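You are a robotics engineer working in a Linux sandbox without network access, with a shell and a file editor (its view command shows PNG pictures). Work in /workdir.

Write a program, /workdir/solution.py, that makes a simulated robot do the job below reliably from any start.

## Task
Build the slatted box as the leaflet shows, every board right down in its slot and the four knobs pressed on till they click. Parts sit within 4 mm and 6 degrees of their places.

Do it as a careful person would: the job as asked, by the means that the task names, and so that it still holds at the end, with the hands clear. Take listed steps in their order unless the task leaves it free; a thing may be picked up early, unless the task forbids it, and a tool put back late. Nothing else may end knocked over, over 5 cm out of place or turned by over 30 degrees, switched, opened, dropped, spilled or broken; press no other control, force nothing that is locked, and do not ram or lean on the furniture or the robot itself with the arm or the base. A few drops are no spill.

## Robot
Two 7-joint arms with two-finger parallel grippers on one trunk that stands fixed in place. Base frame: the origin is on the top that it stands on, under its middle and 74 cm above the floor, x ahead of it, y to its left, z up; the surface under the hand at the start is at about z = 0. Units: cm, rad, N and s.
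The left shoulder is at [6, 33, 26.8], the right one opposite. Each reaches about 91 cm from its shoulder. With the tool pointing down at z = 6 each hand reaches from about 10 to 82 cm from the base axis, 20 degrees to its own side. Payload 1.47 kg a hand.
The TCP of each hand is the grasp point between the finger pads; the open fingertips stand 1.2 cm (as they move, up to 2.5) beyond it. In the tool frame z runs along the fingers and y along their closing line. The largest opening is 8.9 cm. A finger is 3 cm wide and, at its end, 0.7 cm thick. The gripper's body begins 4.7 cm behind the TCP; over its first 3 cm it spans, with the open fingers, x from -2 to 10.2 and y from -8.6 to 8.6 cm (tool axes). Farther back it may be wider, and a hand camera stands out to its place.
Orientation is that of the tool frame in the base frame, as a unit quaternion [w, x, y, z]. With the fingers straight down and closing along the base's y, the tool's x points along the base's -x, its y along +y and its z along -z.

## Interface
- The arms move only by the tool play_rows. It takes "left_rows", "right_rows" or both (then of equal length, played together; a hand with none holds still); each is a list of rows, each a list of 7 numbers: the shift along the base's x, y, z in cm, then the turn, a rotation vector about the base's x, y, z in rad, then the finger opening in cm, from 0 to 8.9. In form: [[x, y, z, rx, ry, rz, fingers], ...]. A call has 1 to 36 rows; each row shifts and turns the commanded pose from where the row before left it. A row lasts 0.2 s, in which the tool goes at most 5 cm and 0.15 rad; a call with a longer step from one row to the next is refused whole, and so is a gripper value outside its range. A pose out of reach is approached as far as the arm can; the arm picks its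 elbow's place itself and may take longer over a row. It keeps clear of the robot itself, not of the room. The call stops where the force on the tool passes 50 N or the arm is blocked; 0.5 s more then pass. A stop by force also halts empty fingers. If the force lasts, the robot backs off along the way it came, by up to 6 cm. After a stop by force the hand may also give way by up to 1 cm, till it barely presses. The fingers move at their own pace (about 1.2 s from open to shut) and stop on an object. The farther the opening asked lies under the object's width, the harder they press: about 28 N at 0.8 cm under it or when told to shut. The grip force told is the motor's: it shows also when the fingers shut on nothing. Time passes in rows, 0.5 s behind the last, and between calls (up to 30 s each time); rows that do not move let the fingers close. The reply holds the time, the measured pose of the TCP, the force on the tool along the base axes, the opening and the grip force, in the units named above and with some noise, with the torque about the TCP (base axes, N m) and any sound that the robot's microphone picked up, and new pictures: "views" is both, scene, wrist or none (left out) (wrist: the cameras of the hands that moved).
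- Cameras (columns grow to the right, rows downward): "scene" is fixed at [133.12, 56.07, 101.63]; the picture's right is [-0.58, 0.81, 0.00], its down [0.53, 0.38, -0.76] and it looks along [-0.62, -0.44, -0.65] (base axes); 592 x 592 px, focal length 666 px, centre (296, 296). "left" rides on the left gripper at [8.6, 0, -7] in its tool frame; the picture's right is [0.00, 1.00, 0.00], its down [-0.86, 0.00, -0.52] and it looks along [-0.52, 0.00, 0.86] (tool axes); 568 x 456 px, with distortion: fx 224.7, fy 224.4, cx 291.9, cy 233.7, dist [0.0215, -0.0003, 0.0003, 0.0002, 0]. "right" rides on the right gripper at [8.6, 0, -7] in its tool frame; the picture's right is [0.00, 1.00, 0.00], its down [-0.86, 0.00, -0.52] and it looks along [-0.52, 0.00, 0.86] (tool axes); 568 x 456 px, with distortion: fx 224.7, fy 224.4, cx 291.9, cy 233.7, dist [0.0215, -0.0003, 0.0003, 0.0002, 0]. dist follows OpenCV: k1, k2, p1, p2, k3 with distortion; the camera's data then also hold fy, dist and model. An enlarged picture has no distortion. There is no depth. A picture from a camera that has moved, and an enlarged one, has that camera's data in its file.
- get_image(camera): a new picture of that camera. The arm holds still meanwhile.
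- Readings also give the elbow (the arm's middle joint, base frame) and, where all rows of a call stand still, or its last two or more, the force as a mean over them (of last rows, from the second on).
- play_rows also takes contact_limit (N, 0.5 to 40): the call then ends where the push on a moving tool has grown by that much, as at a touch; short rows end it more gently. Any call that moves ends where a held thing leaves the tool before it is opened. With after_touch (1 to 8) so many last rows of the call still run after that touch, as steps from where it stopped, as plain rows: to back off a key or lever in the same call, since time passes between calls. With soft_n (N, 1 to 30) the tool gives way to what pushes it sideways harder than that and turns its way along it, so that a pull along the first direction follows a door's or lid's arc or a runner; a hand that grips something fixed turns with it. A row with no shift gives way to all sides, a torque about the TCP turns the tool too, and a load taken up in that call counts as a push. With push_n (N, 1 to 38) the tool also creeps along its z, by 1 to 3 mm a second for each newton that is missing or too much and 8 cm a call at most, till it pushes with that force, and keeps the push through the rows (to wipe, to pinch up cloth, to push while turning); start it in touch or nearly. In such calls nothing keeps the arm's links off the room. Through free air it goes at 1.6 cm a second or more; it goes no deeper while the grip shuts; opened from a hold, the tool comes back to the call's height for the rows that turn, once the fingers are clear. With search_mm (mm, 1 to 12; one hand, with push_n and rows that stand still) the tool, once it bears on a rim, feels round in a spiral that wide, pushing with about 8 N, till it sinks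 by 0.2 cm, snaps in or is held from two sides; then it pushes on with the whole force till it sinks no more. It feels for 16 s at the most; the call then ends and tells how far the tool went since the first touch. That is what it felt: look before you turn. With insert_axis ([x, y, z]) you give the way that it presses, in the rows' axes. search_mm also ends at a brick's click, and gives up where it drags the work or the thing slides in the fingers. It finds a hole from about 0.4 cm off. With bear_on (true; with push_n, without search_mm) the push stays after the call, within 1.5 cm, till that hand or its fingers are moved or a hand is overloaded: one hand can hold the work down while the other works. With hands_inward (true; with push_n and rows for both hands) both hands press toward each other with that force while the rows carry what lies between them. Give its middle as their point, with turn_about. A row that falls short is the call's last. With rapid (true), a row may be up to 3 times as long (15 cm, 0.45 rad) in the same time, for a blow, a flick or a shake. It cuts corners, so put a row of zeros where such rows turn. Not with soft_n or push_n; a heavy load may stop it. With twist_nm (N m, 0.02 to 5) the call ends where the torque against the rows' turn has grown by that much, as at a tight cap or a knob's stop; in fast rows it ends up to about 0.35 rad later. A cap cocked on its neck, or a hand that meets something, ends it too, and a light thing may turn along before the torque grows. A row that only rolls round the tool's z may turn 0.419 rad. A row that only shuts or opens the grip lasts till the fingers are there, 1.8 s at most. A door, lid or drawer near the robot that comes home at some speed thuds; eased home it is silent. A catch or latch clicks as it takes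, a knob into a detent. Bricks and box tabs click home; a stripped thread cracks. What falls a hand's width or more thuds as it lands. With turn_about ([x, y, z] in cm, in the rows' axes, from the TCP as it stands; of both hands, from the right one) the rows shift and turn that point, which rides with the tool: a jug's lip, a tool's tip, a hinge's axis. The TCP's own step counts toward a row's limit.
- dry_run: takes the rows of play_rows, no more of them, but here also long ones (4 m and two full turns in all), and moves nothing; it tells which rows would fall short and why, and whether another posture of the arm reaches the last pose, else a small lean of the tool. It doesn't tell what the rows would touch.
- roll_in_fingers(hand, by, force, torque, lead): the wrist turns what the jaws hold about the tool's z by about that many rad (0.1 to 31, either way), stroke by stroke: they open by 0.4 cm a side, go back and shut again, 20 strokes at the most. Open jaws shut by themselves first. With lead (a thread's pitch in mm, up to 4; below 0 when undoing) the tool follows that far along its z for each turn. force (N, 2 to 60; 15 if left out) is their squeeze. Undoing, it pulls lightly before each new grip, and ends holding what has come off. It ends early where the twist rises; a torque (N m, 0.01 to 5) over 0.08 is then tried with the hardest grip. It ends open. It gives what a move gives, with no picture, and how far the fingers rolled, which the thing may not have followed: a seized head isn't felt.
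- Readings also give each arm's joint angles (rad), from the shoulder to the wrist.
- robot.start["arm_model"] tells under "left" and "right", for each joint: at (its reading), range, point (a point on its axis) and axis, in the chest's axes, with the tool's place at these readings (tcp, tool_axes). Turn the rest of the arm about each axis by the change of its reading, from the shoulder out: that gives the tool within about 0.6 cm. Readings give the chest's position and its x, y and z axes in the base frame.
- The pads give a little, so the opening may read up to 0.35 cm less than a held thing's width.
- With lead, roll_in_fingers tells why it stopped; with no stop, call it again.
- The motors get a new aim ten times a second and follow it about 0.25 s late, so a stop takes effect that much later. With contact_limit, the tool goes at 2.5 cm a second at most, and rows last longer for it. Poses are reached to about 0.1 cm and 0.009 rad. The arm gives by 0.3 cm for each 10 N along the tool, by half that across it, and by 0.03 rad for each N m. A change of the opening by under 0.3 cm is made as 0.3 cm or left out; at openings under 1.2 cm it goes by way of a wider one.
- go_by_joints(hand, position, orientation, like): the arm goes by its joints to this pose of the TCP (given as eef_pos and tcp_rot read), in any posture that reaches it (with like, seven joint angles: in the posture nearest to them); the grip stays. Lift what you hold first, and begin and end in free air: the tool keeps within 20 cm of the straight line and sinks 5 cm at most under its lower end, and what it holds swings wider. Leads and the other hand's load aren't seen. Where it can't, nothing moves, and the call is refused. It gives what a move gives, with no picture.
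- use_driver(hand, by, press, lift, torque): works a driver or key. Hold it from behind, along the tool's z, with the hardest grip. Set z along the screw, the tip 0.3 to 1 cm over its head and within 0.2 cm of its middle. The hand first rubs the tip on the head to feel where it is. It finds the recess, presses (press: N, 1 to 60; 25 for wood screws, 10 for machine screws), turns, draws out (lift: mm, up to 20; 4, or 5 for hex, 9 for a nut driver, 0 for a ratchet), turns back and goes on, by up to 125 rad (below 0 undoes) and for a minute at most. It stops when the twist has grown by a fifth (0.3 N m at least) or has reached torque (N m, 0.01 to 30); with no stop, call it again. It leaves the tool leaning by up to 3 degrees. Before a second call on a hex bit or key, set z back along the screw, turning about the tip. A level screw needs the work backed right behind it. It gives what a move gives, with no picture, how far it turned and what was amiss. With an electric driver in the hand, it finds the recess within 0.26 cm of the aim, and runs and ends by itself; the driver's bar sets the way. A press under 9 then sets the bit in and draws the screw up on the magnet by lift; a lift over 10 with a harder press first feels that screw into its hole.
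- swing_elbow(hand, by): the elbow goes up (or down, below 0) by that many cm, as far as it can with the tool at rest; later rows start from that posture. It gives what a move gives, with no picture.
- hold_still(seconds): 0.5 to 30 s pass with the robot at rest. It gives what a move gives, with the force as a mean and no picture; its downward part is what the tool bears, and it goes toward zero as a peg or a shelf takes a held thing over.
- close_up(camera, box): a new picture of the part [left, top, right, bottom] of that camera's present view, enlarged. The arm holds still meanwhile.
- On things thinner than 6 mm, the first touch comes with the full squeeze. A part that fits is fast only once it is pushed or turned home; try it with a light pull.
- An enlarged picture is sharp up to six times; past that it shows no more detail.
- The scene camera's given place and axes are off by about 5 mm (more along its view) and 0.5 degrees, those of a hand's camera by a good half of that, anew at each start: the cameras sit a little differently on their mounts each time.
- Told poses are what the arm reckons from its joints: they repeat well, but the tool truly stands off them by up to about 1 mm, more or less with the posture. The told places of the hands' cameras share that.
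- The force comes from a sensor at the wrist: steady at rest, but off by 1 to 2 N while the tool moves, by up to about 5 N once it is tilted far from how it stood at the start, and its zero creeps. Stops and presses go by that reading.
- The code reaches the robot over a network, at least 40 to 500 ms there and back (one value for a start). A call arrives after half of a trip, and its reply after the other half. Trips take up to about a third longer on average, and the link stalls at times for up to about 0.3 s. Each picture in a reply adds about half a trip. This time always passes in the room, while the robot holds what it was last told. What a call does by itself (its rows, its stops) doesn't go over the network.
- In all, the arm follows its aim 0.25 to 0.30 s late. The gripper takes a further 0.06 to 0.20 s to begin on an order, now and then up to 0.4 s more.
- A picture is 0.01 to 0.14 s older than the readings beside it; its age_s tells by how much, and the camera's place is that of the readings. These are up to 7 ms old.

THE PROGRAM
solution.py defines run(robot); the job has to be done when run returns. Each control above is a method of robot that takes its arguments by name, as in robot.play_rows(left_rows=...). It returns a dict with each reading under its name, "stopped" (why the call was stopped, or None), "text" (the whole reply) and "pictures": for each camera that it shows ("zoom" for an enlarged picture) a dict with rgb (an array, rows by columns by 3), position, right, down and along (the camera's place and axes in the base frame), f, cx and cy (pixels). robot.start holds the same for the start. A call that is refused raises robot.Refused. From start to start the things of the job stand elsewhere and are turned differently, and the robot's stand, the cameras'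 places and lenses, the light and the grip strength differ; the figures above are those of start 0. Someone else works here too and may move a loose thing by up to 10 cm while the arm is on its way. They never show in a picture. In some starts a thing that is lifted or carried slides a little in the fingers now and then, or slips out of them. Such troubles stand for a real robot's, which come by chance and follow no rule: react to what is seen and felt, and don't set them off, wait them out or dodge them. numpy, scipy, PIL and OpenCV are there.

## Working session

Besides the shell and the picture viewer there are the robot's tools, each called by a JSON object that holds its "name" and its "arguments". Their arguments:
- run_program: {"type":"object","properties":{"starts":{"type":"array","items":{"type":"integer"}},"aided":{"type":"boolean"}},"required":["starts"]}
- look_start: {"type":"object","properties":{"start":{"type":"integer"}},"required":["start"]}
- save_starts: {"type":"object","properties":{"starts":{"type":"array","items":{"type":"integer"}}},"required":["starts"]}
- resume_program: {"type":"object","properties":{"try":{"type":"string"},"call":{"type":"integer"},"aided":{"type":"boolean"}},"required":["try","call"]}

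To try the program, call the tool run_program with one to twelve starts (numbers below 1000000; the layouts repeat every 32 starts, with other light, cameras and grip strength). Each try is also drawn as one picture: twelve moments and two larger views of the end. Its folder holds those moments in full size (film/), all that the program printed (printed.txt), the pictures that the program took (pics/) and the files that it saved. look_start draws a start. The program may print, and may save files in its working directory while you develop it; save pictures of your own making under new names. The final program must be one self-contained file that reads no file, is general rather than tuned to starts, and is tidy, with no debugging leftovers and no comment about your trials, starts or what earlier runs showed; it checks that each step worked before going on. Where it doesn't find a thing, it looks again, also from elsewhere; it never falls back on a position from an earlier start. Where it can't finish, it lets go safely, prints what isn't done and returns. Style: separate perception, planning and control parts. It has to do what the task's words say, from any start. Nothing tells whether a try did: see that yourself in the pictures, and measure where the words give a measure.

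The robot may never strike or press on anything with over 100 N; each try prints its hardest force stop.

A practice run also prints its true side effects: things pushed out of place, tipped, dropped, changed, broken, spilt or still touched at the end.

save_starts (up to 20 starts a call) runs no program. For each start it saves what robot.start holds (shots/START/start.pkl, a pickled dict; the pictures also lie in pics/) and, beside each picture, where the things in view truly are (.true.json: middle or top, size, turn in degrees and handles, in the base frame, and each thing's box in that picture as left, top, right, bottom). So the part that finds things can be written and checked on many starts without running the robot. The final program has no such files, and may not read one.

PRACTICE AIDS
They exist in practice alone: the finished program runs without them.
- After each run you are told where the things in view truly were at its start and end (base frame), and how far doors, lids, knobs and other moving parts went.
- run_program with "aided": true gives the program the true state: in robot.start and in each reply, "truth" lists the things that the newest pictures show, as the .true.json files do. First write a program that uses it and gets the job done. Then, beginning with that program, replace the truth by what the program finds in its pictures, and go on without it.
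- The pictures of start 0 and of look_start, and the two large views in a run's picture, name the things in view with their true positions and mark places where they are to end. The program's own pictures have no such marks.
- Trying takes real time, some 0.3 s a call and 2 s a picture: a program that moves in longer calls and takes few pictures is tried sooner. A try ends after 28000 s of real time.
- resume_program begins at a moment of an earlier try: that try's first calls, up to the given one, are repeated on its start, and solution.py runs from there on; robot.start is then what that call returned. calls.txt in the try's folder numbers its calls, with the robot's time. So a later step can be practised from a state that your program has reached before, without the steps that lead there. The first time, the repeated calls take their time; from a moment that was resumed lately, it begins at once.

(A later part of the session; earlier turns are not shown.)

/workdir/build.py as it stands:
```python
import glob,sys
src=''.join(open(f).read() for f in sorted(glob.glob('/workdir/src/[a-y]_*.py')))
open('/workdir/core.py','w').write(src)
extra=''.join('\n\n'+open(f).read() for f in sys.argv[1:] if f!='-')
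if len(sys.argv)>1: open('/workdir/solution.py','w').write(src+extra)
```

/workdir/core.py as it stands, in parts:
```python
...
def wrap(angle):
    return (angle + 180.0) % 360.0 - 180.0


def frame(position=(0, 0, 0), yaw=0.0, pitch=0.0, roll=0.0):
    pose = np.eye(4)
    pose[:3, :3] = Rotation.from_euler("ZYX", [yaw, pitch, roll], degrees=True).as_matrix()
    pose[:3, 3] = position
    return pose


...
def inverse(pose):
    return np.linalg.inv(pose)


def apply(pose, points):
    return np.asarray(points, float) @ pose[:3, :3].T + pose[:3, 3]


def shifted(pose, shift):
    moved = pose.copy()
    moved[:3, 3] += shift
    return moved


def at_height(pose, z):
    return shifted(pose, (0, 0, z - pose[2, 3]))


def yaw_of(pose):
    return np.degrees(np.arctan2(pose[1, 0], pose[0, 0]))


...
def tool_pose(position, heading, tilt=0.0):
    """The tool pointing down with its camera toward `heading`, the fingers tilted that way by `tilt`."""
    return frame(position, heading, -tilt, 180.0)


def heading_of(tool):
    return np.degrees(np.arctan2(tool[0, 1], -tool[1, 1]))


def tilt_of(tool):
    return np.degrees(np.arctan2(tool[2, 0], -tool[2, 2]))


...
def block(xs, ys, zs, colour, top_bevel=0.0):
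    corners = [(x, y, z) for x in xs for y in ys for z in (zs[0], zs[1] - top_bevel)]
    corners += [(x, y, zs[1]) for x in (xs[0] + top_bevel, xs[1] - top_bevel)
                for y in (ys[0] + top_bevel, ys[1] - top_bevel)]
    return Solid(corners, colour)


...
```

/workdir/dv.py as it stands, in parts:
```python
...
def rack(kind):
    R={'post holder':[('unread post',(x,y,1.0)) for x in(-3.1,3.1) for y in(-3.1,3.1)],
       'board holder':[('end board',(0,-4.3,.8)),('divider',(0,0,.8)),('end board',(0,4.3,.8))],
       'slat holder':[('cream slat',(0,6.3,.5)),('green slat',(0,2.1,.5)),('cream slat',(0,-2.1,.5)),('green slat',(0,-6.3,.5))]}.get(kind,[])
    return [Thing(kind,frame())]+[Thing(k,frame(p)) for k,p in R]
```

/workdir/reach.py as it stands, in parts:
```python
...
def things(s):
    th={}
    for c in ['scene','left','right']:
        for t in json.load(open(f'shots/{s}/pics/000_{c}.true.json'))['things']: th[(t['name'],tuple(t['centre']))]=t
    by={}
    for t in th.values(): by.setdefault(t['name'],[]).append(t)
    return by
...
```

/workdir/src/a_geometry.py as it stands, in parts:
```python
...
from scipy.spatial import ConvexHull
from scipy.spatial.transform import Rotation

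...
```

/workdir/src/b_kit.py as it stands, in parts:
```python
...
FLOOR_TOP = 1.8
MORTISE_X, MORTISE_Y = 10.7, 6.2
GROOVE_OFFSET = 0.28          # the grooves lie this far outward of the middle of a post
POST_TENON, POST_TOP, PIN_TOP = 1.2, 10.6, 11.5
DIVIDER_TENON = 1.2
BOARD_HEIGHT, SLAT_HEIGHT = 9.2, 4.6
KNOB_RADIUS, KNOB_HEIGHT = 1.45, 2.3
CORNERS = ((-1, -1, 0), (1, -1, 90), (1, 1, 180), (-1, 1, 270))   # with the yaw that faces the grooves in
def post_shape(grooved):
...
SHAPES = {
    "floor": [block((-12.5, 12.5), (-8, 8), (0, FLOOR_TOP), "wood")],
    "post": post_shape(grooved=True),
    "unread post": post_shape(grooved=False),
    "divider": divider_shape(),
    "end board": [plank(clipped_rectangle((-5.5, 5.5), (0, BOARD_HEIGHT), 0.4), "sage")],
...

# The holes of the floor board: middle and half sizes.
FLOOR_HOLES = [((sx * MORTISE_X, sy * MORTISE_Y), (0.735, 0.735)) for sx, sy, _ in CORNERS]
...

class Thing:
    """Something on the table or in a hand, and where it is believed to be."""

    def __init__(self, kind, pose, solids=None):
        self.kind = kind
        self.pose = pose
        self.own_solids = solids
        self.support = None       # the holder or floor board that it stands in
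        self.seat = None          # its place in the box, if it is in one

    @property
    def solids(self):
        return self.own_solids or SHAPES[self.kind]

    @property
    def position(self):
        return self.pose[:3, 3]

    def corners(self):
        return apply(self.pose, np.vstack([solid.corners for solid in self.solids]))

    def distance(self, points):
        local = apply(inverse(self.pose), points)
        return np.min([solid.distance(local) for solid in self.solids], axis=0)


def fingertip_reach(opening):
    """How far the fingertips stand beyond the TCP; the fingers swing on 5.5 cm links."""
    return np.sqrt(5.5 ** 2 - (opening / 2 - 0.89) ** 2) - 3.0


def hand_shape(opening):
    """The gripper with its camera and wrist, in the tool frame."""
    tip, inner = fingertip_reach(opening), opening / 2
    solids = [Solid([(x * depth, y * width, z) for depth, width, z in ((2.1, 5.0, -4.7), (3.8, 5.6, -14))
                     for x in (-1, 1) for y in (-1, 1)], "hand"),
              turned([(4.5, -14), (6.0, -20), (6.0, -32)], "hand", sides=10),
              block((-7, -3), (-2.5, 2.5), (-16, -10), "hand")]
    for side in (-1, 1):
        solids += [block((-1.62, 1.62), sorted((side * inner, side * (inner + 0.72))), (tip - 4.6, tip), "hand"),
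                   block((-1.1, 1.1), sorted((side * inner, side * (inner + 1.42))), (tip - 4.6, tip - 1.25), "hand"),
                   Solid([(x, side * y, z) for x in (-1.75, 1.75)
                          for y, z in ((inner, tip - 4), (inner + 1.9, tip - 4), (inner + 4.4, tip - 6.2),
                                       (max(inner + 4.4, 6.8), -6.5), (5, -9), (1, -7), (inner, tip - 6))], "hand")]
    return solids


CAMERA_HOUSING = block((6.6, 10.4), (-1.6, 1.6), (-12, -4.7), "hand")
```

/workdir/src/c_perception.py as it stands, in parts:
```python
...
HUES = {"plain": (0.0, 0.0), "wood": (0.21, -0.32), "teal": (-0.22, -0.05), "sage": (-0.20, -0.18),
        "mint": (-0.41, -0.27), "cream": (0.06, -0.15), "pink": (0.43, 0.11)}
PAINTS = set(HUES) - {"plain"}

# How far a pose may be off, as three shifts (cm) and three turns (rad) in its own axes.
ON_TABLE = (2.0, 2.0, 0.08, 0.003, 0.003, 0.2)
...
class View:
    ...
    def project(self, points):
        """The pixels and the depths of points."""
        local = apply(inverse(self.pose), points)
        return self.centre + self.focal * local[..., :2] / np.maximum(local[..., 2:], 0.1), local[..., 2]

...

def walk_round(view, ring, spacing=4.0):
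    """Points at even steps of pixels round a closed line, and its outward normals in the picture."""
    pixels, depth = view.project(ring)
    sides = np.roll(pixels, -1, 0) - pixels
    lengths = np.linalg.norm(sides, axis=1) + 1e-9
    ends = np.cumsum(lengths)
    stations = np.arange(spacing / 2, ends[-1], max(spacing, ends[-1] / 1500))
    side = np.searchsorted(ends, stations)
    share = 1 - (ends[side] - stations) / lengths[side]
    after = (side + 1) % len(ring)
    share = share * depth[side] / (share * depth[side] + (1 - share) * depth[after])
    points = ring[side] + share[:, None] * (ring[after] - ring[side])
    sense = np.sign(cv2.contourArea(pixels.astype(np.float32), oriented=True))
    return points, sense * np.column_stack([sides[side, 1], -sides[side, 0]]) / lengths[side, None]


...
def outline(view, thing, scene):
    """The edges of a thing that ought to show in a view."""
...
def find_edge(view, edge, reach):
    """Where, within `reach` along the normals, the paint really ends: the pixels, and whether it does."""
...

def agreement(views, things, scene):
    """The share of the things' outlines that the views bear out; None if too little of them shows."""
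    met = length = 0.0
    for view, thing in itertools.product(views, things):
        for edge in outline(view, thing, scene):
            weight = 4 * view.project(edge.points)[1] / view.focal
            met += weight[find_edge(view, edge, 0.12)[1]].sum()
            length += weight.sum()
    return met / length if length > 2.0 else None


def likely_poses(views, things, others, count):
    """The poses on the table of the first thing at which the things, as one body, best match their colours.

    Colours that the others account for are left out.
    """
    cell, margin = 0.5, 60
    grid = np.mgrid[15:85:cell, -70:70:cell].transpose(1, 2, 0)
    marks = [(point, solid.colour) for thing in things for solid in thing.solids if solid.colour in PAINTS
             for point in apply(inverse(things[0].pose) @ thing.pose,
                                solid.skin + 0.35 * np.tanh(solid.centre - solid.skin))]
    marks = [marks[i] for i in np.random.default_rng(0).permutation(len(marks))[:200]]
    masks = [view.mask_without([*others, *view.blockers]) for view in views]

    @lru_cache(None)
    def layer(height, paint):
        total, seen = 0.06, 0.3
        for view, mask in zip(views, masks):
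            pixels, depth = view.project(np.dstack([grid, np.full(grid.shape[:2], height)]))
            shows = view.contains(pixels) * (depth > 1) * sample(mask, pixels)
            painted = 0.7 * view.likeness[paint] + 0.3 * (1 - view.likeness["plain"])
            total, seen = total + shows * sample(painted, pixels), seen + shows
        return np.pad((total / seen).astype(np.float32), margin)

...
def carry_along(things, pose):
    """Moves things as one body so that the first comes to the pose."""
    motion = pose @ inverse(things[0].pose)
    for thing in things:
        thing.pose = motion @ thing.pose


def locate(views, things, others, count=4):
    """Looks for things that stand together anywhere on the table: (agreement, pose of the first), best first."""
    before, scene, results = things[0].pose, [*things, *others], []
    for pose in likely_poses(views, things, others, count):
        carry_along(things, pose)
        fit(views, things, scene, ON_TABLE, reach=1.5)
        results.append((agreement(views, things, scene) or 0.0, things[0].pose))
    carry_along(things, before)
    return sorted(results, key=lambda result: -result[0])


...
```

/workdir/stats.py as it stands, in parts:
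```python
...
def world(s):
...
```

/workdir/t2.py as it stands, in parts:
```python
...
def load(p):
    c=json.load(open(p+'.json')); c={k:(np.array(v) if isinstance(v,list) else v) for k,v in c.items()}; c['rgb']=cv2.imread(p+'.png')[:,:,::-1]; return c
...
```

```bash
cd /workdir; python - <<'EOF'
import pickle
L={}
for k in (0,1): L.update(pickle.load(open(f'/tmp/leaf{k}.pkl','rb')))
L[22]=L[23]
pickle.dump(L,open('leaflets.pkl','wb'))
s=open('src/b_kit.py').read()
a=s.index('class Thing:'); b=s.index('def fingertip_reach')
s=s[:a]+'''# How the parts come: each holder with what stands in it.
HOLDERS = {
    "post holder": [("post", (x, y, 1.0)) for x in (-3.1, 3.1) for y in (-3.1, 3.1)],
    "board holder": [("end board", (0, -4.3, 0.8)), ("divider", (0, 0, 0.8)), ("end board", (0, 4.3, 0.8))],
    "slat holder": [("cream slat", (0, 6.3, 0.5)), ("green slat", (0, 2.1, 0.5)),
                    ("cream slat", (0, -2.1, 0.5)), ("green slat", (0, -6.3, 0.5))],
}

# The leaflet's steps in their order: the kind of part, how deep it goes in, its places on the floor board.
STEPS = [
    ("post", POST_TENON,
     [frame((sx * MORTISE_X, sy * MORTISE_Y, FLOOR_TOP - POST_TENON), yaw) for sx, sy, yaw in CORNERS]),
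    ("divider", DIVIDER_TENON, [frame((0, 0, FLOOR_TOP - DIVIDER_TENON), 90)]),
    ("end board", POST_LENGTH, [frame((s * (MORTISE_X + GROOVE_OFFSET), 0, FLOOR_TOP), 90) for s in (-1, 1)]),
    ("green slat", POST_LENGTH, [frame((0, s * (MORTISE_Y + GROOVE_OFFSET), FLOOR_TOP)) for s in (-1, 1)]),
    ("cream slat", POST_LENGTH - SLAT_HEIGHT,
     [frame((0, s * (MORTISE_Y + GROOVE_OFFSET), FLOOR_TOP + SLAT_HEIGHT)) for s in (-1, 1)]),
    ("knob", PIN_TOP - POST_TOP,
     [frame((sx * MORTISE_X, sy * MORTISE_Y, FLOOR_TOP + POST_LENGTH)) for sx, sy, _ in CORNERS]),
]

# The turns about its upright axis that leave a part as it was.
SYMMETRY = {"post": (0,), "divider": (0, 180), "end board": (0, 180), "green slat": (0, 180),
            "cream slat": (0, 180), "knob": tuple(range(0, 360, 15))}


class Thing:
    """Something on the table or in a hand, and where it is believed to be."""

    def __init__(self, kind, pose, solids=None, support=None):
        self.kind = kind
        self.pose = pose
        self.solids = solids or SHAPES[kind]
        self.support = support    # the holder or floor board that it stands in
        self.seat = None          # where it has been put

    @property
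    def position(self):
        return self.pose[:3, 3]

    def skin(self):
        return apply(self.pose, np.vstack([solid.skin for solid in self.solids]))

    def distance(self, points):
        local = apply(inverse(self.pose), points)
        return np.min([solid.distance(local) for solid in self.solids], axis=0)


@dataclass(eq=False)
class Seat:
    """A place for a part: in the frame of a support, or without one on the table."""
    kind: str
    place: np.ndarray
    support: Thing | None
    depth: float              # how deep the part goes in
    turns: tuple              # the turns with which it may go there

    @property
    def pose(self):
        return self.place if self.support is None else self.support.pose @ self.place


'''+s[b:]
s=s.replace("DIVIDER_TENON = 1.2\n","POST_LENGTH = POST_TOP - POST_TENON\nDIVIDER_TENON = 1.2\n")
s=s.replace('''    "unread post": post_shape(grooved=False),
''','')
s=s.replace('''# The holes of the floor board''','''PLAIN_POST = post_shape(grooved=False)    # stands for a post whose grooves haven't been seen yet

# The holes of the floor board''')
s=s.replace('''def hand_shape(opening):''','''@lru_cache(None)
def hand_shape(opening):''')
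s=s.replace('''CAMERA_HOUSING = block((6.6, 10.4), (-1.6, 1.6), (-12, -4.7), "hand")''','''CAMERA_HOUSING = block((6.9, 10.7), (-1.8, 1.8), (-12, -6.0), "hand")''')
open('src/b_kit.py','w').write(s)

s=open('src/c_perception.py').read()
a=s.index('def agreement('); b=s.index('def likely_poses(')
s=s[:a]+'''def outline_met(views, things, scene):
    """How many cm of the things' outlines ought to show in the views, and how many of them do."""
    due = met = 0.0
    for view, thing in itertools.product(views, things):
        for edge in outline(view, thing, scene):
            lengths = EDGE_STEP * view.project(edge.points)[1] / view.focal
            due, met = due + lengths.sum(), met + lengths[find_edge(view, edge, 0.12)[1]].sum()
    return due, met


def agreement(views, things, scene):
    """The share of the things' outlines that the views bear out; zero if too little of them shows."""
    due, met = outline_met(views, things, scene)
    return met / due if due > 2.0 else 0.0


'''+s[b:]
s=s.replace("def walk_round(view, ring, spacing=4.0):","def walk_round(view, ring):")
s=s.replace("np.arange(spacing / 2, ends[-1], max(spacing, ends[-1] / 1500))","np.arange(EDGE_STEP / 2, ends[-1], EDGE_STEP)")
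s=s.replace('''PAINTS = set(HUES) - {"plain"}
''','''PAINTS = set(HUES) - {"plain"}
EDGE_STEP = 4.0               # pixels between the points at which an outline is checked
''')
s=s.replace('''        results.append((agreement(views, things, scene) or 0.0, things[0].pose))
    carry_along(things, before)
    return sorted(results, key=lambda result: -result[0])''','''        due, met = outline_met(views, things, scene)
        results.append((2 * met - due, met / max(due, 5.0), things[0].pose))
    carry_along(things, before)
    return [result[1:] for result in sorted(results, key=lambda result: -result[0])]''')
open('src/c_perception.py','w').write(s)
EOF
cat > src/d_planning.py <<'EOF'


# ======================================================================================================
# Planning: which hand takes which part to which seat, with what grasp and along what way
# ======================================================================================================

SIDES = ("left", "right")
SHOULDERS = {"left": np.array([6, 33, 26.8]), "right": np.array([6, -33, 26.8])}
UPPER_ARM, FOREARM, LINK_RADIUS = 29.8, 35.1, 5.0
STRETCH_RANGE = (13.0, 62.0)  # of the wrist from the shoulder
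TWIST_LIMIT = 140.0           # of the hand against the arm
CARRY_HEIGHT = 15.0           # of a carried part's foot: clear of the box and the holders
TILTS = {0: 0.0, 10: 0.6, 20: 1.6, 30: 3.5, 38: 7.0, -10: 1.5, -20: 3.0, -30: 5.0}    # and what they cost
OPENINGS = {"post": 4.2, "divider": 2.6, "end board": 2.6, "green slat": 2.4, "cream slat": 2.4, "knob": 5.0}
WIDTHS = {"post": 2.6, "divider": 0.7, "end board": 0.7, "green slat": 0.7, "cream slat": 0.7, "knob": 2.9}


def bearing(side, position):
    return np.degrees(np.arctan2(*(np.asarray(position) - SHOULDERS[side])[[1, 0]]))


def twist(side, tool):
    return wrap(heading_of(tool) - bearing(side, tool[:3, 3]))


def wrist_of(side, tool):
    behind = tool[:3, 3] - 24.7 * tool[:3, 2]
    inward = SHOULDERS[side] - behind
    inward = inward - (inward @ tool[:3, 2]) * tool[:3, 2]
    return behind + 7.6 * inward / np.linalg.norm(inward)


def strain(side, tool):
    """How awkward a pose of the tool is for an arm; infinite out of its reach."""
    stretch = np.linalg.norm(wrist_of(side, tool) - SHOULDERS[side])
    turn = abs(twist(side, tool))
    if not STRETCH_RANGE[0] <= stretch <= STRETCH_RANGE[1] or turn > TWIST_LIMIT:
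        return np.inf
    return (turn / 100) ** 2 + (max(stretch - 55, 0) / 5) ** 2


def links_of(side, tool):
    """Points along the upper arm and the forearm, with the elbow up."""
    shoulder, wrist = SHOULDERS[side], wrist_of(side, tool)
    stretch = np.linalg.norm(wrist - shoulder)
    along = (wrist - shoulder) / stretch
    up = np.array([0, 0, 1]) - along[2] * along
    out = (stretch ** 2 + UPPER_ARM ** 2 - FOREARM ** 2) / (2 * stretch)
    elbow = shoulder + out * along + np.sqrt(max(UPPER_ARM ** 2 - out ** 2, 0)) * up / np.linalg.norm(up)
    return np.vstack([np.linspace(shoulder, elbow, 12), np.linspace(elbow, wrist, 12)])


def gap_between(moving, obstacles):
    """The least gap between a thing and obstacles, as far as it is under 3 cm."""
    gap, skin = 3.0, moving.skin()
    for obstacle in obstacles:
        other = obstacle.skin()
        low, high = np.maximum(skin.min(0), other.min(0)) - gap, np.minimum(skin.max(0), other.max(0)) + gap
        for points, body in ((skin, obstacle), (other, moving)):
            near = ((points > low) & (points < high)).all(1)
            if near.any():
                gap = min(gap, body.distance(points[near]).min())
    return gap


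def is_clear(side, tool, opening, obstacles, load=None):
    """Whether the arm, the hand and its load (a part and its pose in the tool) touch nothing."""
    bodies = [Thing("hand", tool, [*hand_shape(opening), CAMERA_HOUSING])]
    if load:
        bodies.append(Thing(load[0].kind, tool @ load[1]))
    stands = [thing for thing in obstacles if thing.kind == "leaflet"]
    return (all(stand.distance(links_of(side, tool)).min() > LINK_RADIUS for stand in stands)
            and all(gap_between(body, stands) > 1.2 for body in bodies)
            and all(gap_between(body, [thing for thing in obstacles if thing not in stands]) > 0.25 for body in bodies))


def grasps(kind):
    """The ways to hold a kind of part: (cost, the tool's pose in the part's frame)."""
    for tilt, cost in TILTS.items():
        lowest = 2.5 * np.cos(np.radians(tilt)) + 1.6 * abs(np.sin(np.radians(tilt)))   # the fingers below the TCP
        if kind == "post":
            for heading in (0, 90, 180, 270):
                yield cost, tool_pose((0, 0, 9.4), heading, tilt)
                yield cost + 0.5, tool_pose((0, 0, 10.2), heading, tilt)
        elif kind == "knob":
            yield cost, tool_pose((0, 0, lowest + 0.2), 0, tilt)
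        elif kind in ("divider", "end board"):
            yield cost, tool_pose((0, 0, 8.2), 0, tilt)
        else:
            for offset, extra in ((3.2, 0.0), (4.2, 0.4), (5.2, 1.0), (6.2, 2.0), (-3.2, 4.0)):
                yield cost + extra, tool_pose((offset, 0, lowest + 2.25), 0, tilt)
                yield cost + extra + 0.5, tool_pose((offset, 0, lowest + 2.6), 0, tilt)


def hover_over(pose, grasp):
    """The tool's pose while it holds a part at carrying height over this pose."""
    return at_height(pose, CARRY_HEIGHT) @ grasp


def best_turn(side, kind, grasp, pose, turns, obstacles):
    """The best of the turns of a part at this pose for the hand to come down on it: (cost, turn)."""
    costs = []
    for turn in turns:
        at = pose @ frame(yaw=turn)
        costs.append((max(strain(side, at @ grasp), strain(side, hover_over(at, grasp))), turn))
    for cost, turn in sorted(costs):
        tool = pose @ frame(yaw=turn) @ grasp
        if cost < np.inf and all(is_clear(side, shifted(tool, (0, 0, lift)), OPENINGS[kind], obstacles)
                                 for lift in (0, 2, 5)):
            return cost, turn
    return np.inf, 0


@dataclass
class Transfer:
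    """One hand's taking of a part to a seat; the part is first turned as its symmetry allows."""
    cost: float
    side: str
    part: Thing
    seat: Seat
    grasp: np.ndarray
    pick_turn: float


def best_transfer(things, parts, seat, sides=SIDES):
    """The easiest way to bring one of the parts to the seat with one hand; None if there is none."""
    best = None
    for side, (cost, grasp) in itertools.product(sides, sorted(grasps(seat.kind), key=lambda way: way[0])):
        limit = best.cost if best else np.inf
        if cost < limit:
            others = [thing for thing in things if thing not in parts]
            cost += best_turn(side, seat.kind, grasp, seat.pose, seat.turns, others)[0]
        for part in parts if cost < limit else ():
            others = [thing for thing in things if thing is not part]
            extra, turn = best_turn(side, part.kind, grasp, part.pose, SYMMETRY[part.kind], others)
            if cost + extra < limit:
                best, limit = Transfer(cost + extra, side, part, seat, grasp, turn), cost + extra
    return best


def stopovers(things, seat, free_seats):
    """Where a part bound for this seat may be put down for the other hand to take it on."""
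    if seat.kind == "knob":
        spots = [frame((x, y, 0)) for x in (44, 52, 60) for y in range(-24, 25, 6)]
        return [Seat("knob", spot, None, 0.0, SYMMETRY["knob"]) for spot in spots
                if gap_between(Thing("knob", spot), things) >= 3.0]
    turns = (0, 90, 180, 270) if seat.kind == "post" else seat.turns
    return [Seat(other.kind, other.place, other.support, other.depth, turns) for other in free_seats if other is not seat]


def plan_for_seat(things, parts, seat, free_seats):
    """The first transfer on the way to filling the seat, and the cost of the whole way."""
    direct = best_transfer(things, parts, seat)
    if direct:
        return direct.cost, direct
    best = (np.inf, None)
    for stop, (first_side, second_side) in itertools.product(stopovers(things, seat, free_seats), (SIDES, SIDES[::-1])):
        waiting = Thing(seat.kind, stop.pose)
        second = best_transfer([*things, waiting], [waiting], seat, [second_side])
        first = second and best_transfer(things, parts, stop, [first_side])
        if first and 20 + first.cost + second.cost < best[0]:
            best = (20 + first.cost + second.cost, first)
    return best


def next_transfer(things, parts, free_seats):
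    """What to do next with the parts of one kind: the hardest seat comes first, while others can be stopovers."""
    def is_open(seat):
        return all(np.linalg.norm(part.position - seat.pose[:3, 3]) > 1 for part in parts)

    open_seats = [seat for seat in free_seats if is_open(seat)]
    plans = [plan_for_seat(things, parts, seat, open_seats) for seat in open_seats]
    plans = [plan for plan in plans if plan[1]]
    return max(plans, key=lambda plan: plan[0])[1] if plans else None


def sweep(side, start, goal, stride=3.5):
    """Poses from the start to the goal, eased at both ends; the hand turns the way its joint allows."""
    ends = np.array([[*tool[:3, 3], bearing(side, tool[:3, 3]) + twist(side, tool), tilt_of(tool)]
                     for tool in (start, goal)])
    change = ends[1] - ends[0]
    strides = max(np.linalg.norm(change[:3]) / stride, np.linalg.norm(change[3:]) / 7.5)
    speeds = np.array([min(k + 1, int(strides) + 3 - k, 2) for k in range(int(strides) + 3)], float)
    between = ends[0] + np.cumsum(speeds)[:-1, None] / speeds.sum() * change
    return [tool_pose(row[:3], row[3], row[4]) for row in between] + [goal]


def route(side, start, goal, opening, obstacles, load=None):
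    """Poses between two poses at carrying height or above: straight, else round the leaflet's stand or over it."""
    def ahead(tool):
        return shifted(tool, (max(50 - tool[0, 3], 0), 0, 0))

    stands = [thing for thing in obstacles if thing.kind == "leaflet"]
    for detour in ([], [ahead(goal)], [ahead(start)], [ahead(start), ahead(goal)],
                   [at_height(start, 40), at_height(goal, 40)]):
        stations = [start, *detour, goal]
        poses = [pose for leg in zip(stations, stations[1:]) for pose in sweep(side, *leg)]
        if all(is_clear(side, pose, opening, stands, load) for pose in poses[1:-1]):
            break
    return poses
EOF
python build.py; sed -i "s/'unread post'/'post'/" dv.py; cat > tplan.py <<'EOF'
from dv import *
import sys
L=pickle.load(open('leaflets.pkl','rb'))
for s in range(int(sys.argv[1]),32,2):
    W=stats.world(s)+[Thing('leaflet',L[s])]; fl=[t for t in W if t.kind=='floor'][0]; o='%2d'%s; t0=time.time()
    for kind,depth,places in STEPS:
        seats=[Seat(kind,p,fl,depth,SYMMETRY[kind]) for p in places]; o+=' |'
        for _ in range(9):
            parts=[t for t in W if t.kind==kind and t.seat not in seats]
            free=[q for q in seats if all(t.seat is not q for t in W)]
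            if not free: break
            tr=next_transfer(W,parts,free)
            if not tr: o+=' FAIL'; break
            c,turn=best_turn(tr.side,kind,tr.grasp,tr.seat.pose,tr.seat.turns,[t for t in W if t is not tr.part])
            a=hover_over(tr.part.pose@frame(yaw=tr.pick_turn),tr.grasp); b=hover_over(tr.seat.pose@frame(yaw=turn),tr.grasp)
            ps=route(tr.side,a,b,WIDTHS[kind],W,(tr.part,inverse(tr.grasp)))
            flag='' if len(ps)==len(sweep(tr.side,a,b)) else '^' if max(p[2,3] for p in ps)>39 else '~'
            if max(np.linalg.norm(wrist_of(tr.side,p)-SHOULDERS[tr.side]) for p in ps)>63: flag+='!'
            tr.part.pose=tr.seat.pose@frame(yaw=turn); tr.part.seat=tr.seat
            o+=' %s%d%s%s'%(tr.side[0],round(tilt_of(tr.grasp)),'' if tr.seat in seats else '*',flag)
            if 'slat' in kind: o+='(%.1f)'%tr.grasp[0,3]
    print(o,'%.0fs'%(time.time()-t0),flush=True)
EOF
export OMP_NUM_THREADS=1; timeout 560 python tplan.py 0 > /tmp/a0 & timeout 560 python tplan.py 1 >/tmp/a1; wait; sort -n /tmp/a0 /tmp/a1
```

```text
 0 | l20* r20 l20* r10 l20 l0 | l20 | r30 l10 | r0(3.2) r0(3.2) | r0(3.2) r0(3.2) | r10 r10 r0 r0 14s
 1 | l20 l0 l0 l0 | l0 | l10 l0 | r0(3.2) r0(3.2) | r0(3.2) r0(3.2) | r10 r0 r0 r0 13s
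 2 | l20 l20 l0 l0 | l0 | l0* r10 l0 | r0*(3.2) l10(3.2) r0(3.2) | l38(-3.2) r0(3.2) | r20 r0 l0 r0 10s
 3 | r30 l20 l0 l0 | l0 | r20 l0 | r0(3.2) r0(3.2) | r0(3.2) r0(3.2) | l10 r10 r0 FAIL 16s
 4 | l20 l10 l0 l0 | l0 | r10 l0 | r10(3.2) r0(3.2) | r10(3.2) r0(3.2) | l0 r0 r0 r0 13s
 5 | l20 l10 l0 l0 | l0 | r0 l0 | r0(3.2) r0(3.2) | r0(3.2) r0(3.2) | r0 r0 r0 l0 13s
 6 | l30 l20 l0 l0 | r10 | r10 l0 | r0(3.2) r0(3.2) | r0(3.2) r0(3.2) | r0 r10 r0 r-10 11s
 7 | l30 l20 l0 l0 | l0 | r30 l0 | r0(3.2) r0(3.2) | r0(3.2) r0(3.2) | r10 r0 r0 r0 9s
 8 | l0* l10 r0 l30 l0 | r0 | r0 r0 | r0(3.2) r0(3.2) | r0(3.2) r0(3.2) | r0 r0 r0 r-20 13s
 9 | l20 l10 l0 l0 | l0 | r0 l0 | r0(3.2) r0(3.2) | r0(3.2) r0(3.2) | r10 r0 r0 r0 10s
10 | l20 l20 l0 l0 | l0 | l0 FAIL | FAIL | l30(-3.2) FAIL | l20 l10 l20 r10 7s
11 | r38 l20 l20 l0 | r10 | l10 r0 | r0(3.2) r0(3.2) | r0(3.2) r0(3.2) | r10 r0 r0 r0 13s
12 | l20 l10 l0 l0 | l0 | l20 l0 | r10(3.2) r0(3.2) | r10(3.2) r0(3.2) | r10 l10 r0 r0 10s
13 | r10 l10 l0 l0 | l0 | l10 l0 | r0(3.2) r0(3.2) | r0(3.2) r0(3.2) | l0 r0 r0 r0 13s
14 | l20 l0 l0 l0 | l0 | l10 l0 | r10*(3.2) l0(3.2) r10(3.2) | l0(4.2) r10(3.2) | l10 l0 r0 r0 10s
15 | l20 l0 l0 l0 | l0 | l10 l0 | r0(3.2) r0(3.2) | r0(3.2) r0(3.2) | r0 l0 l0 r0 11s
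16 | l10 l0 l10 l0 | l0 | l0 l0 | r0(3.2) r0(3.2) | r0(3.2) r0(3.2) | r10 r0 r0 r0 12s
17 | l38 l20 l0 l0 | l10 | r10 l0 | r0(3.2) r0(3.2) | r0(3.2) r0(3.2) | r10 r10 r0 r0 12s
18 | r30 l20 l10 l0 | l10 | r20 l0 | r0(3.2) r0(3.2) | r0(3.2) r0(3.2) | r10 r10 r0 r0 10s
19 | l10* r20 l10* r0 l10 l0 | r10 | r10 l0 | r0(3.2) r0(3.2) | r0(3.2) r0(3.2) | r10 r0 r0 r0 15s
20 | l20 l20 l0 l0 | l0 | r30 l0 | r10(3.2) r0(3.2) | r10(3.2) r0(3.2) | l20 r0 r0 r-20 11s
21 | l10 l0 l0 l10 | l0 | l0 l0 | r10(3.2) r0(3.2) | r10(3.2) r0(3.2) | l0 l0 r0 r0 12s
22 | l10 l0 l0 l0 | l0 | l0 l0 | r0(3.2) r0(3.2) | r0(3.2) r0(3.2) | l10 r0 r0 r0 13s
23 | l10 l0 l0 l0 | l0 | l0 l0 | r0(3.2) r0(3.2) | r0(3.2) r0(3.2) | l0 r0 r0 r0 12s
24 | r38 l30 l20 l0 | r10 | r10 l10 | r0(3.2) r0(3.2) | r0(3.2) r0(3.2) | r0 r0 r0 r0 11s
25 | l20 l0 l0 l0 | l0 | l10 l0 | r0(3.2) r0(3.2) | r0(3.2) r0(3.2) | r0 l0 r0 r0 13s
26 | r20 r20 l0 l0 | r10 | r0 l0 | r0(3.2) r0(3.2) | r0(3.2) r0(3.2) | r0 r0 r0 r0 9s
27 | l30 l10 l0 l0 | l0 | l10 l0 | r0(3.2) r0(3.2) | r0(3.2) r0(3.2) | l10 r0 r0 r0 12s
28 | l20 l10 l0 l0 | l0 | l10 l0 | r10(3.2) r0(3.2) | r10(3.2) r0(3.2) | l10 r0 r0 r0 12s
29 | l10 l0 l0 l0 | l0 | l0 l0 | r10(3.2) r0(3.2) | r10(3.2) r0(3.2) | r0 l0 r20 r0 10s
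30 | l30 l20 l0 l0 | l10 | r0 l0 | r0(3.2) r0(3.2) | r0(3.2) r0(3.2) | r10 r0 r-10 r-20~ 11s
31 | l20 l20 l0 l0 | l0 | r38 l0 | r30(4.2) r0(3.2) | r30(3.2) r0(3.2) | r10 r10 FAIL 19s
```

```bash
cd /workdir; cat > t10.py <<'EOF'
from dv import *
L=pickle.load(open('leaflets.pkl','rb'))
for s in (10,2,14,31,3):
    W=stats.world(s)+[Thing('leaflet',L[s])]; fl=[t for t in W if t.kind=='floor'][0]
    print(s,[(t.kind,np.round(t.position[:2],1).tolist(),round(yaw_of(t.pose))) for t in W if t.kind in('floor','board holder','slat holder','leaflet','knob')])
    if s==10:
      for kind,depth,places in STEPS[2:4]:
        for p in places:
            P=fl.pose@p
            for side in SIDES:
                o=[]
                for tilt in (0,10,20,30,38):
                    g=tool_pose((0,0,8.2) if kind=='end board' else (3.2,0,5),0,tilt)
                    o.append(min((round(np.linalg.norm(wrist_of(side,hover_over(P@frame(yaw=a),g))-SHOULDERS[side]),1),round(twist(side,P@frame(yaw=a)@g))) for a in(0,180)))
                print(kind,np.round(P[:2,3]),side,[(float(a),b) for a,b in o])
EOF
python t10.py
```

```text
10 [('floor', [55.3, 0.7], 135), ('knob', [35.0, -39.7], 113), ('knob', [43.2, -22.0], -110), ('knob', [46.3, -31.1], -1), ('knob', [36.5, -21.7], 118), ('board holder', [59.5, 26.9], -169), ('slat holder', [59.1, -31.6], 104), ('leaflet', [26.6, -6.9], -2)]
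end board [63. -7.] left [(65.6, -100), (64.9, 80), (64.2, 80), (63.6, 80), (63.1, 80)]
end board [63. -7.] right [(59.0, -159), (54.8, 21), (50.7, 21), (46.8, 21), (44.0, 21)]
end board [48.  8.] left [(45.8, -104), (44.7, 76), (43.7, 76), (42.8, 76), (42.2, 76)]
end board [48.  8.] right [(55.3, -180), (50.8, 0), (46.3, 0), (42.1, 0), (39.1, 0)]
green slat [60.  5.] left [(53.1, 161), (54.5, -17), (50.4, -17), (46.6, -17), (43.9, -17)]
green slat [60.  5.] right [(60.7, 97), (60.8, -78), (60.0, -78), (59.3, -78), (58.9, -78)]
green slat [51. -4.] left [(50.5, 174), (52.0, -5), (47.6, -5), (43.6, -5), (40.8, -5)]
green slat [51. -4.] right [(48.6, 99), (48.7, -75), (47.7, -75), (46.9, -75), (46.3, -75)]
2 [('floor', [56.9, 1.5], -45), ('knob', [27.6, -34.3], -103), ('knob', [34.3, -29.7], -121), ('knob', [38.7, -20.9], 76), ('knob', [34.3, -10.5], 78), ('board holder', [45.4, 27.0], -178), ('slat holder', [56.4, -31.2], 68), ('leaflet', [27.5, -4.8], -4)]
14 [('floor', [57.3, 10.8], -164), ('knob', [29.1, -34.4], -27), ('knob', [43.2, -32.5], -120), ('knob', [42.6, -20.4], -177), ('knob', [39.7, -2.5], -105), ('board holder', [51.0, 31.3], 156), ('slat holder', [62.2, -15.2], 64), ('leaflet', [26.2, -3.0], -2)]
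31 [('floor', [58.0, 0.6], 131), ('knob', [25.4, -44.3], 45), ('knob', [39.8, -12.1], 156), ('board holder', [49.9, 25.5], 155), ('slat holder', [50.0, -30.2], 83), ('leaflet', [30.3, 5.1], 11)]
3 [('floor', [55.9, -4.5], -178), ('knob', [22.7, -29.0], 96), ('knob', [42.9, -33.0], 130), ('knob', [41.8, -18.6], -82), ('knob', [47.8, -23.7], 137), ('board holder', [50.4, 22.1], -165), ('slat holder', [59.6, -32.8], 88), ('leaflet', [30.6, -2.9], 6)]
```

```bash
cd /workdir; python - <<'EOF'
s=open('src/d_planning.py').read()
s=s.replace('''    return (all(stand.distance(links_of(side, tool)).min() > LINK_RADIUS for stand in stands)
            and all(gap_between(body, stands) > 1.2 for body in bodies)''','''    return (all(cdist(stand.skin(), links_of(side, tool)).min() > LINK_RADIUS for stand in stands)
            and all(gap_between(body, stands) > 0.8 for body in bodies)''')
a=s.index('def hover_over('); b=s.index('@dataclass\nclass Transfer')
s=s[:a]+'''def hover_over(pose, grasp, support):
    """The tool's pose with a part at carrying height over this pose.

    The way up is plumb out of a support, and along the tool from the bare table.
    """
    tool = pose @ grasp
    way = tool[:3, 2] / tool[2, 2] if support is None else np.array([0, 0, 1.0])
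    return shifted(tool, way * (CARRY_HEIGHT - pose[2, 3]))


def best_turn(side, kind, grasp, pose, support, turns, obstacles):
    """The best of the turns of a part at this pose for the hand to come down on it: (cost, turn)."""
    ways = {turn: (pose @ frame(yaw=turn) @ grasp, hover_over(pose @ frame(yaw=turn), grasp, support)) for turn in turns}
    for cost, turn in sorted((max(strain(side, tool) for tool in way), turn) for turn, way in ways.items()):
        if cost < np.inf and all(is_clear(side, tool, OPENINGS[kind], obstacles) for tool in np.linspace(*ways[turn], 5)):
            return cost, turn
    return np.inf, 0


'''+s[b:]
s=s.replace("seat.pose, seat.turns, others)[0]","seat.pose, seat.support, seat.turns, others)[0]")
s=s.replace("part.pose, SYMMETRY[part.kind], others)","part.pose, part.support, SYMMETRY[part.kind], others)")
s=s.replace('''    if direct:
        return direct.cost, direct
    best = (np.inf, None)
''','''    best = (direct.cost if direct else np.inf, direct)
    if best[0] < STOPOVER_COST:
        return best
''')
s=s.replace('''20 + first.cost + second.cost < best[0]:
            best = (20 + first.cost + second.cost, first)''','''STOPOVER_COST + first.cost + second.cost < best[0]:
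            best = (STOPOVER_COST + first.cost + second.cost, first)''')
s=s.replace('''OPENINGS = {''','''STOPOVER_COST = 7.0
OPENINGS = {''').replace('"knob": 5.0}','"knob": 4.4}')
open('src/d_planning.py','w').write(s)
s=open('src/a_geometry.py').read()
s=s.replace("from scipy.spatial.transform","from scipy.spatial.distance import cdist\nfrom scipy.spatial.transform")
open('src/a_geometry.py','w').write(s)
s=open('tplan.py').read()
s=s.replace("tr.seat.pose,tr.seat.turns","tr.seat.pose,tr.seat.support,tr.seat.turns").replace("tr.pick_turn),tr.grasp)","tr.pick_turn),tr.grasp,tr.part.support)").replace("frame(yaw=turn),tr.grasp)","frame(yaw=turn),tr.grasp,tr.seat.support)")
s=s.replace("o='%2d'%s;","o='%2d'%s; [setattr(t,'support',fl) for t in W if t.kind!='knob'];")
open('tplan.py','w').write(s)
EOF
python build.py; export OMP_NUM_THREADS=1; timeout 560 python tplan.py 0 > /tmp/a0 & timeout 560 python tplan.py 1 >/tmp/a1; wait; sort -n /tmp/a0 /tmp/a1
```

```text
 0 | l20* r20 l20* r10 l20 l0 | l20 | r30 l10 | r0(3.2) r0(3.2) | r0(3.2) r0(3.2) | r10 r10 r0 r0 21s
 1 | l20 l0 l0 l0 | l0 | l10 l0 | r0(3.2) r0(3.2) | r0(3.2) r0(3.2) | r10 r0 r0 r0 19s
 2 | l20 l20 l0 l0 | l0 | r20 l0 | r20(4.2) r0(3.2) | r20(3.2) r0(3.2) | r20 r0 l0 r0 16s
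 3 | r30 l20 l0 l0 | l0 | r20 l0 | r0(3.2) r0(3.2) | r0(3.2) r0(3.2) | l10 r10 r0 FAIL 24s
 4 | l20 l10 l0 l0 | l0 | r10 l0 | r10(3.2) r0(3.2) | r10(3.2) r0(3.2) | l0 r0 r0 r0 19s
 5 | l20 l10 l0 l0 | l0 | r0 l0 | r0(3.2) r0(3.2) | r0(3.2) r0(3.2) | r0 r0 r0 l0 19s
 6 | l30 l20 l0 l0 | r10 | r10 l0 | r0(3.2) r0(3.2) | r0(3.2) r0(3.2) | r0 l10 r0 r-10 18s
 7 | l30 l20 l0 l0 | l0 | r30 l0 | r0(3.2) r0(3.2) | r0(3.2) r0(3.2) | r10 r0 r0 r0 15s
 8 | l0* l10 r0 l30 l0 | r0 | r0 r0 | r0(3.2) r0(3.2) | r0(3.2) r0(3.2) | r0 r0 r0 r-20 20s
 9 | l20 l10 l0 l0 | l0 | r0 l0 | r0(3.2) r0(3.2) | r0(3.2) r0(3.2) | r10 r0 r0 r0 16s
10 | l20 l20 l0 l0 | l0 | l0* r10 l0 | r0*(3.2) l10(3.2) r0(3.2) | r0*(3.2) l10(3.2) r0(3.2) | r10 l0 r0 r0 16s
11 | l0* r20 l0* r0 l0* r0 l0 | r10 | l10 r0 | r0(3.2) r0(3.2) | r0(3.2) r0(3.2) | r10 r0 r0 r0 28s
12 | l20 l10 l0 l0 | l0 | l20 l0 | r10(3.2) r0(3.2) | r10(3.2) r0(3.2) | r10 l10 r0 r0 16s
13 | r10 l10 l0 l0 | l0 | l10 l0 | r0(3.2) r0(3.2) | r0(3.2) r0(3.2) | l0 r0 r0 r0 20s
14 | l20 l0 l0 l0 | l0 | l10 l0 | r20(4.2) r10(3.2) | r20(3.2) r10(3.2) | l10 l0 r0 r0 16s
15 | l20 l0 l0 l0 | l0 | l10 l0 | r0(3.2) r0(3.2) | r0(3.2) r0(3.2) | r0 l0 l0 r0 18s
16 | l10 l0 l10 l0 | l0 | l0 l0 | r0(3.2) r0(3.2) | r0(3.2) r0(3.2) | r10 r0 r0 r0 18s
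17 | l30 l20 l0 l0 | l10 | r10 l0 | r0(3.2) r0(3.2) | r0(3.2) r0(3.2) | r10 r10 r0 r0 19s
18 | r30 l20 l10 l0 | l10 | r20 l0 | r0(3.2) r0(3.2) | r0(3.2) r0(3.2) | r10 r10 r0 r0 15s
19 | l10* r20 l10* r0 l10 l0 | r10 | r10 l0 | r0(3.2) r0(3.2) | r0(3.2) r0(3.2) | r10 r0 r0 r0 23s
20 | l20 l20 l0 l0 | l0 | r30 l0 | r10(3.2) r0(3.2) | r10(3.2) r0(3.2) | l20 r0 r0 l-10 17s
21 | l10 l0 l0 l10 | l0 | l0 l0 | r10(3.2) r0(3.2) | r10(3.2) r0(3.2) | l0 l0 r0 r0 19s
22 | l10 l0 l0 l0 | l0 | l0 l0 | r0(3.2) r0(3.2) | r0(3.2) r0(3.2) | l10 r0 r0 r0 21s
23 | l10 l0 l0 l0 | l0 | l0 l0 | r0(3.2) r0(3.2) | r0(3.2) r0(3.2) | l0 r0 r0 r0 18s
24 | l0* r10 l0* r0 l0* r0 l0 | r10 | r10 l10 | r0(3.2) r0(3.2) | r0(3.2) r0(3.2) | r0 r0 r0 r0 25s
25 | l20 l0 l0 l0 | l0 | l10 l0 | r0(3.2) r0(3.2) | r0(3.2) r0(3.2) | r0 l0 r0 r0 18s
26 | r20 r20 l0 l0 | r10 | r0 l0 | r0(3.2) r0(3.2) | r0(3.2) r0(3.2) | r0 r0 r0 r0 14s
27 | l20 l10 l0 l0 | l0 | l10 l0 | r0(3.2) r0(3.2) | r0(3.2) r0(3.2) | l0 r0 r0 r0 18s
28 | l20 l10 l0 l0 | l0 | l10 l0 | r10(3.2) r0(3.2) | r10(3.2) r0(3.2) | l10 r0 r0 r0 18s
29 | l10 l0 l0 l0 | l0 | l0 l0 | r10(3.2) r0(3.2) | r10(3.2) r0(3.2) | r0 l0 r20 r0 16s
30 | l30 l20 l0 l0 | l10 | r0 l0 | r0(3.2) r0(3.2) | r0(3.2) r0(3.2) | r10 r0 r-10 r-20 16s
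31 | l20 l20 l0 l0 | l0 | l0* r10 l0 | r30(4.2) r0(3.2) | l30(3.2) r0(3.2) | r20 r10 FAIL 28s
```

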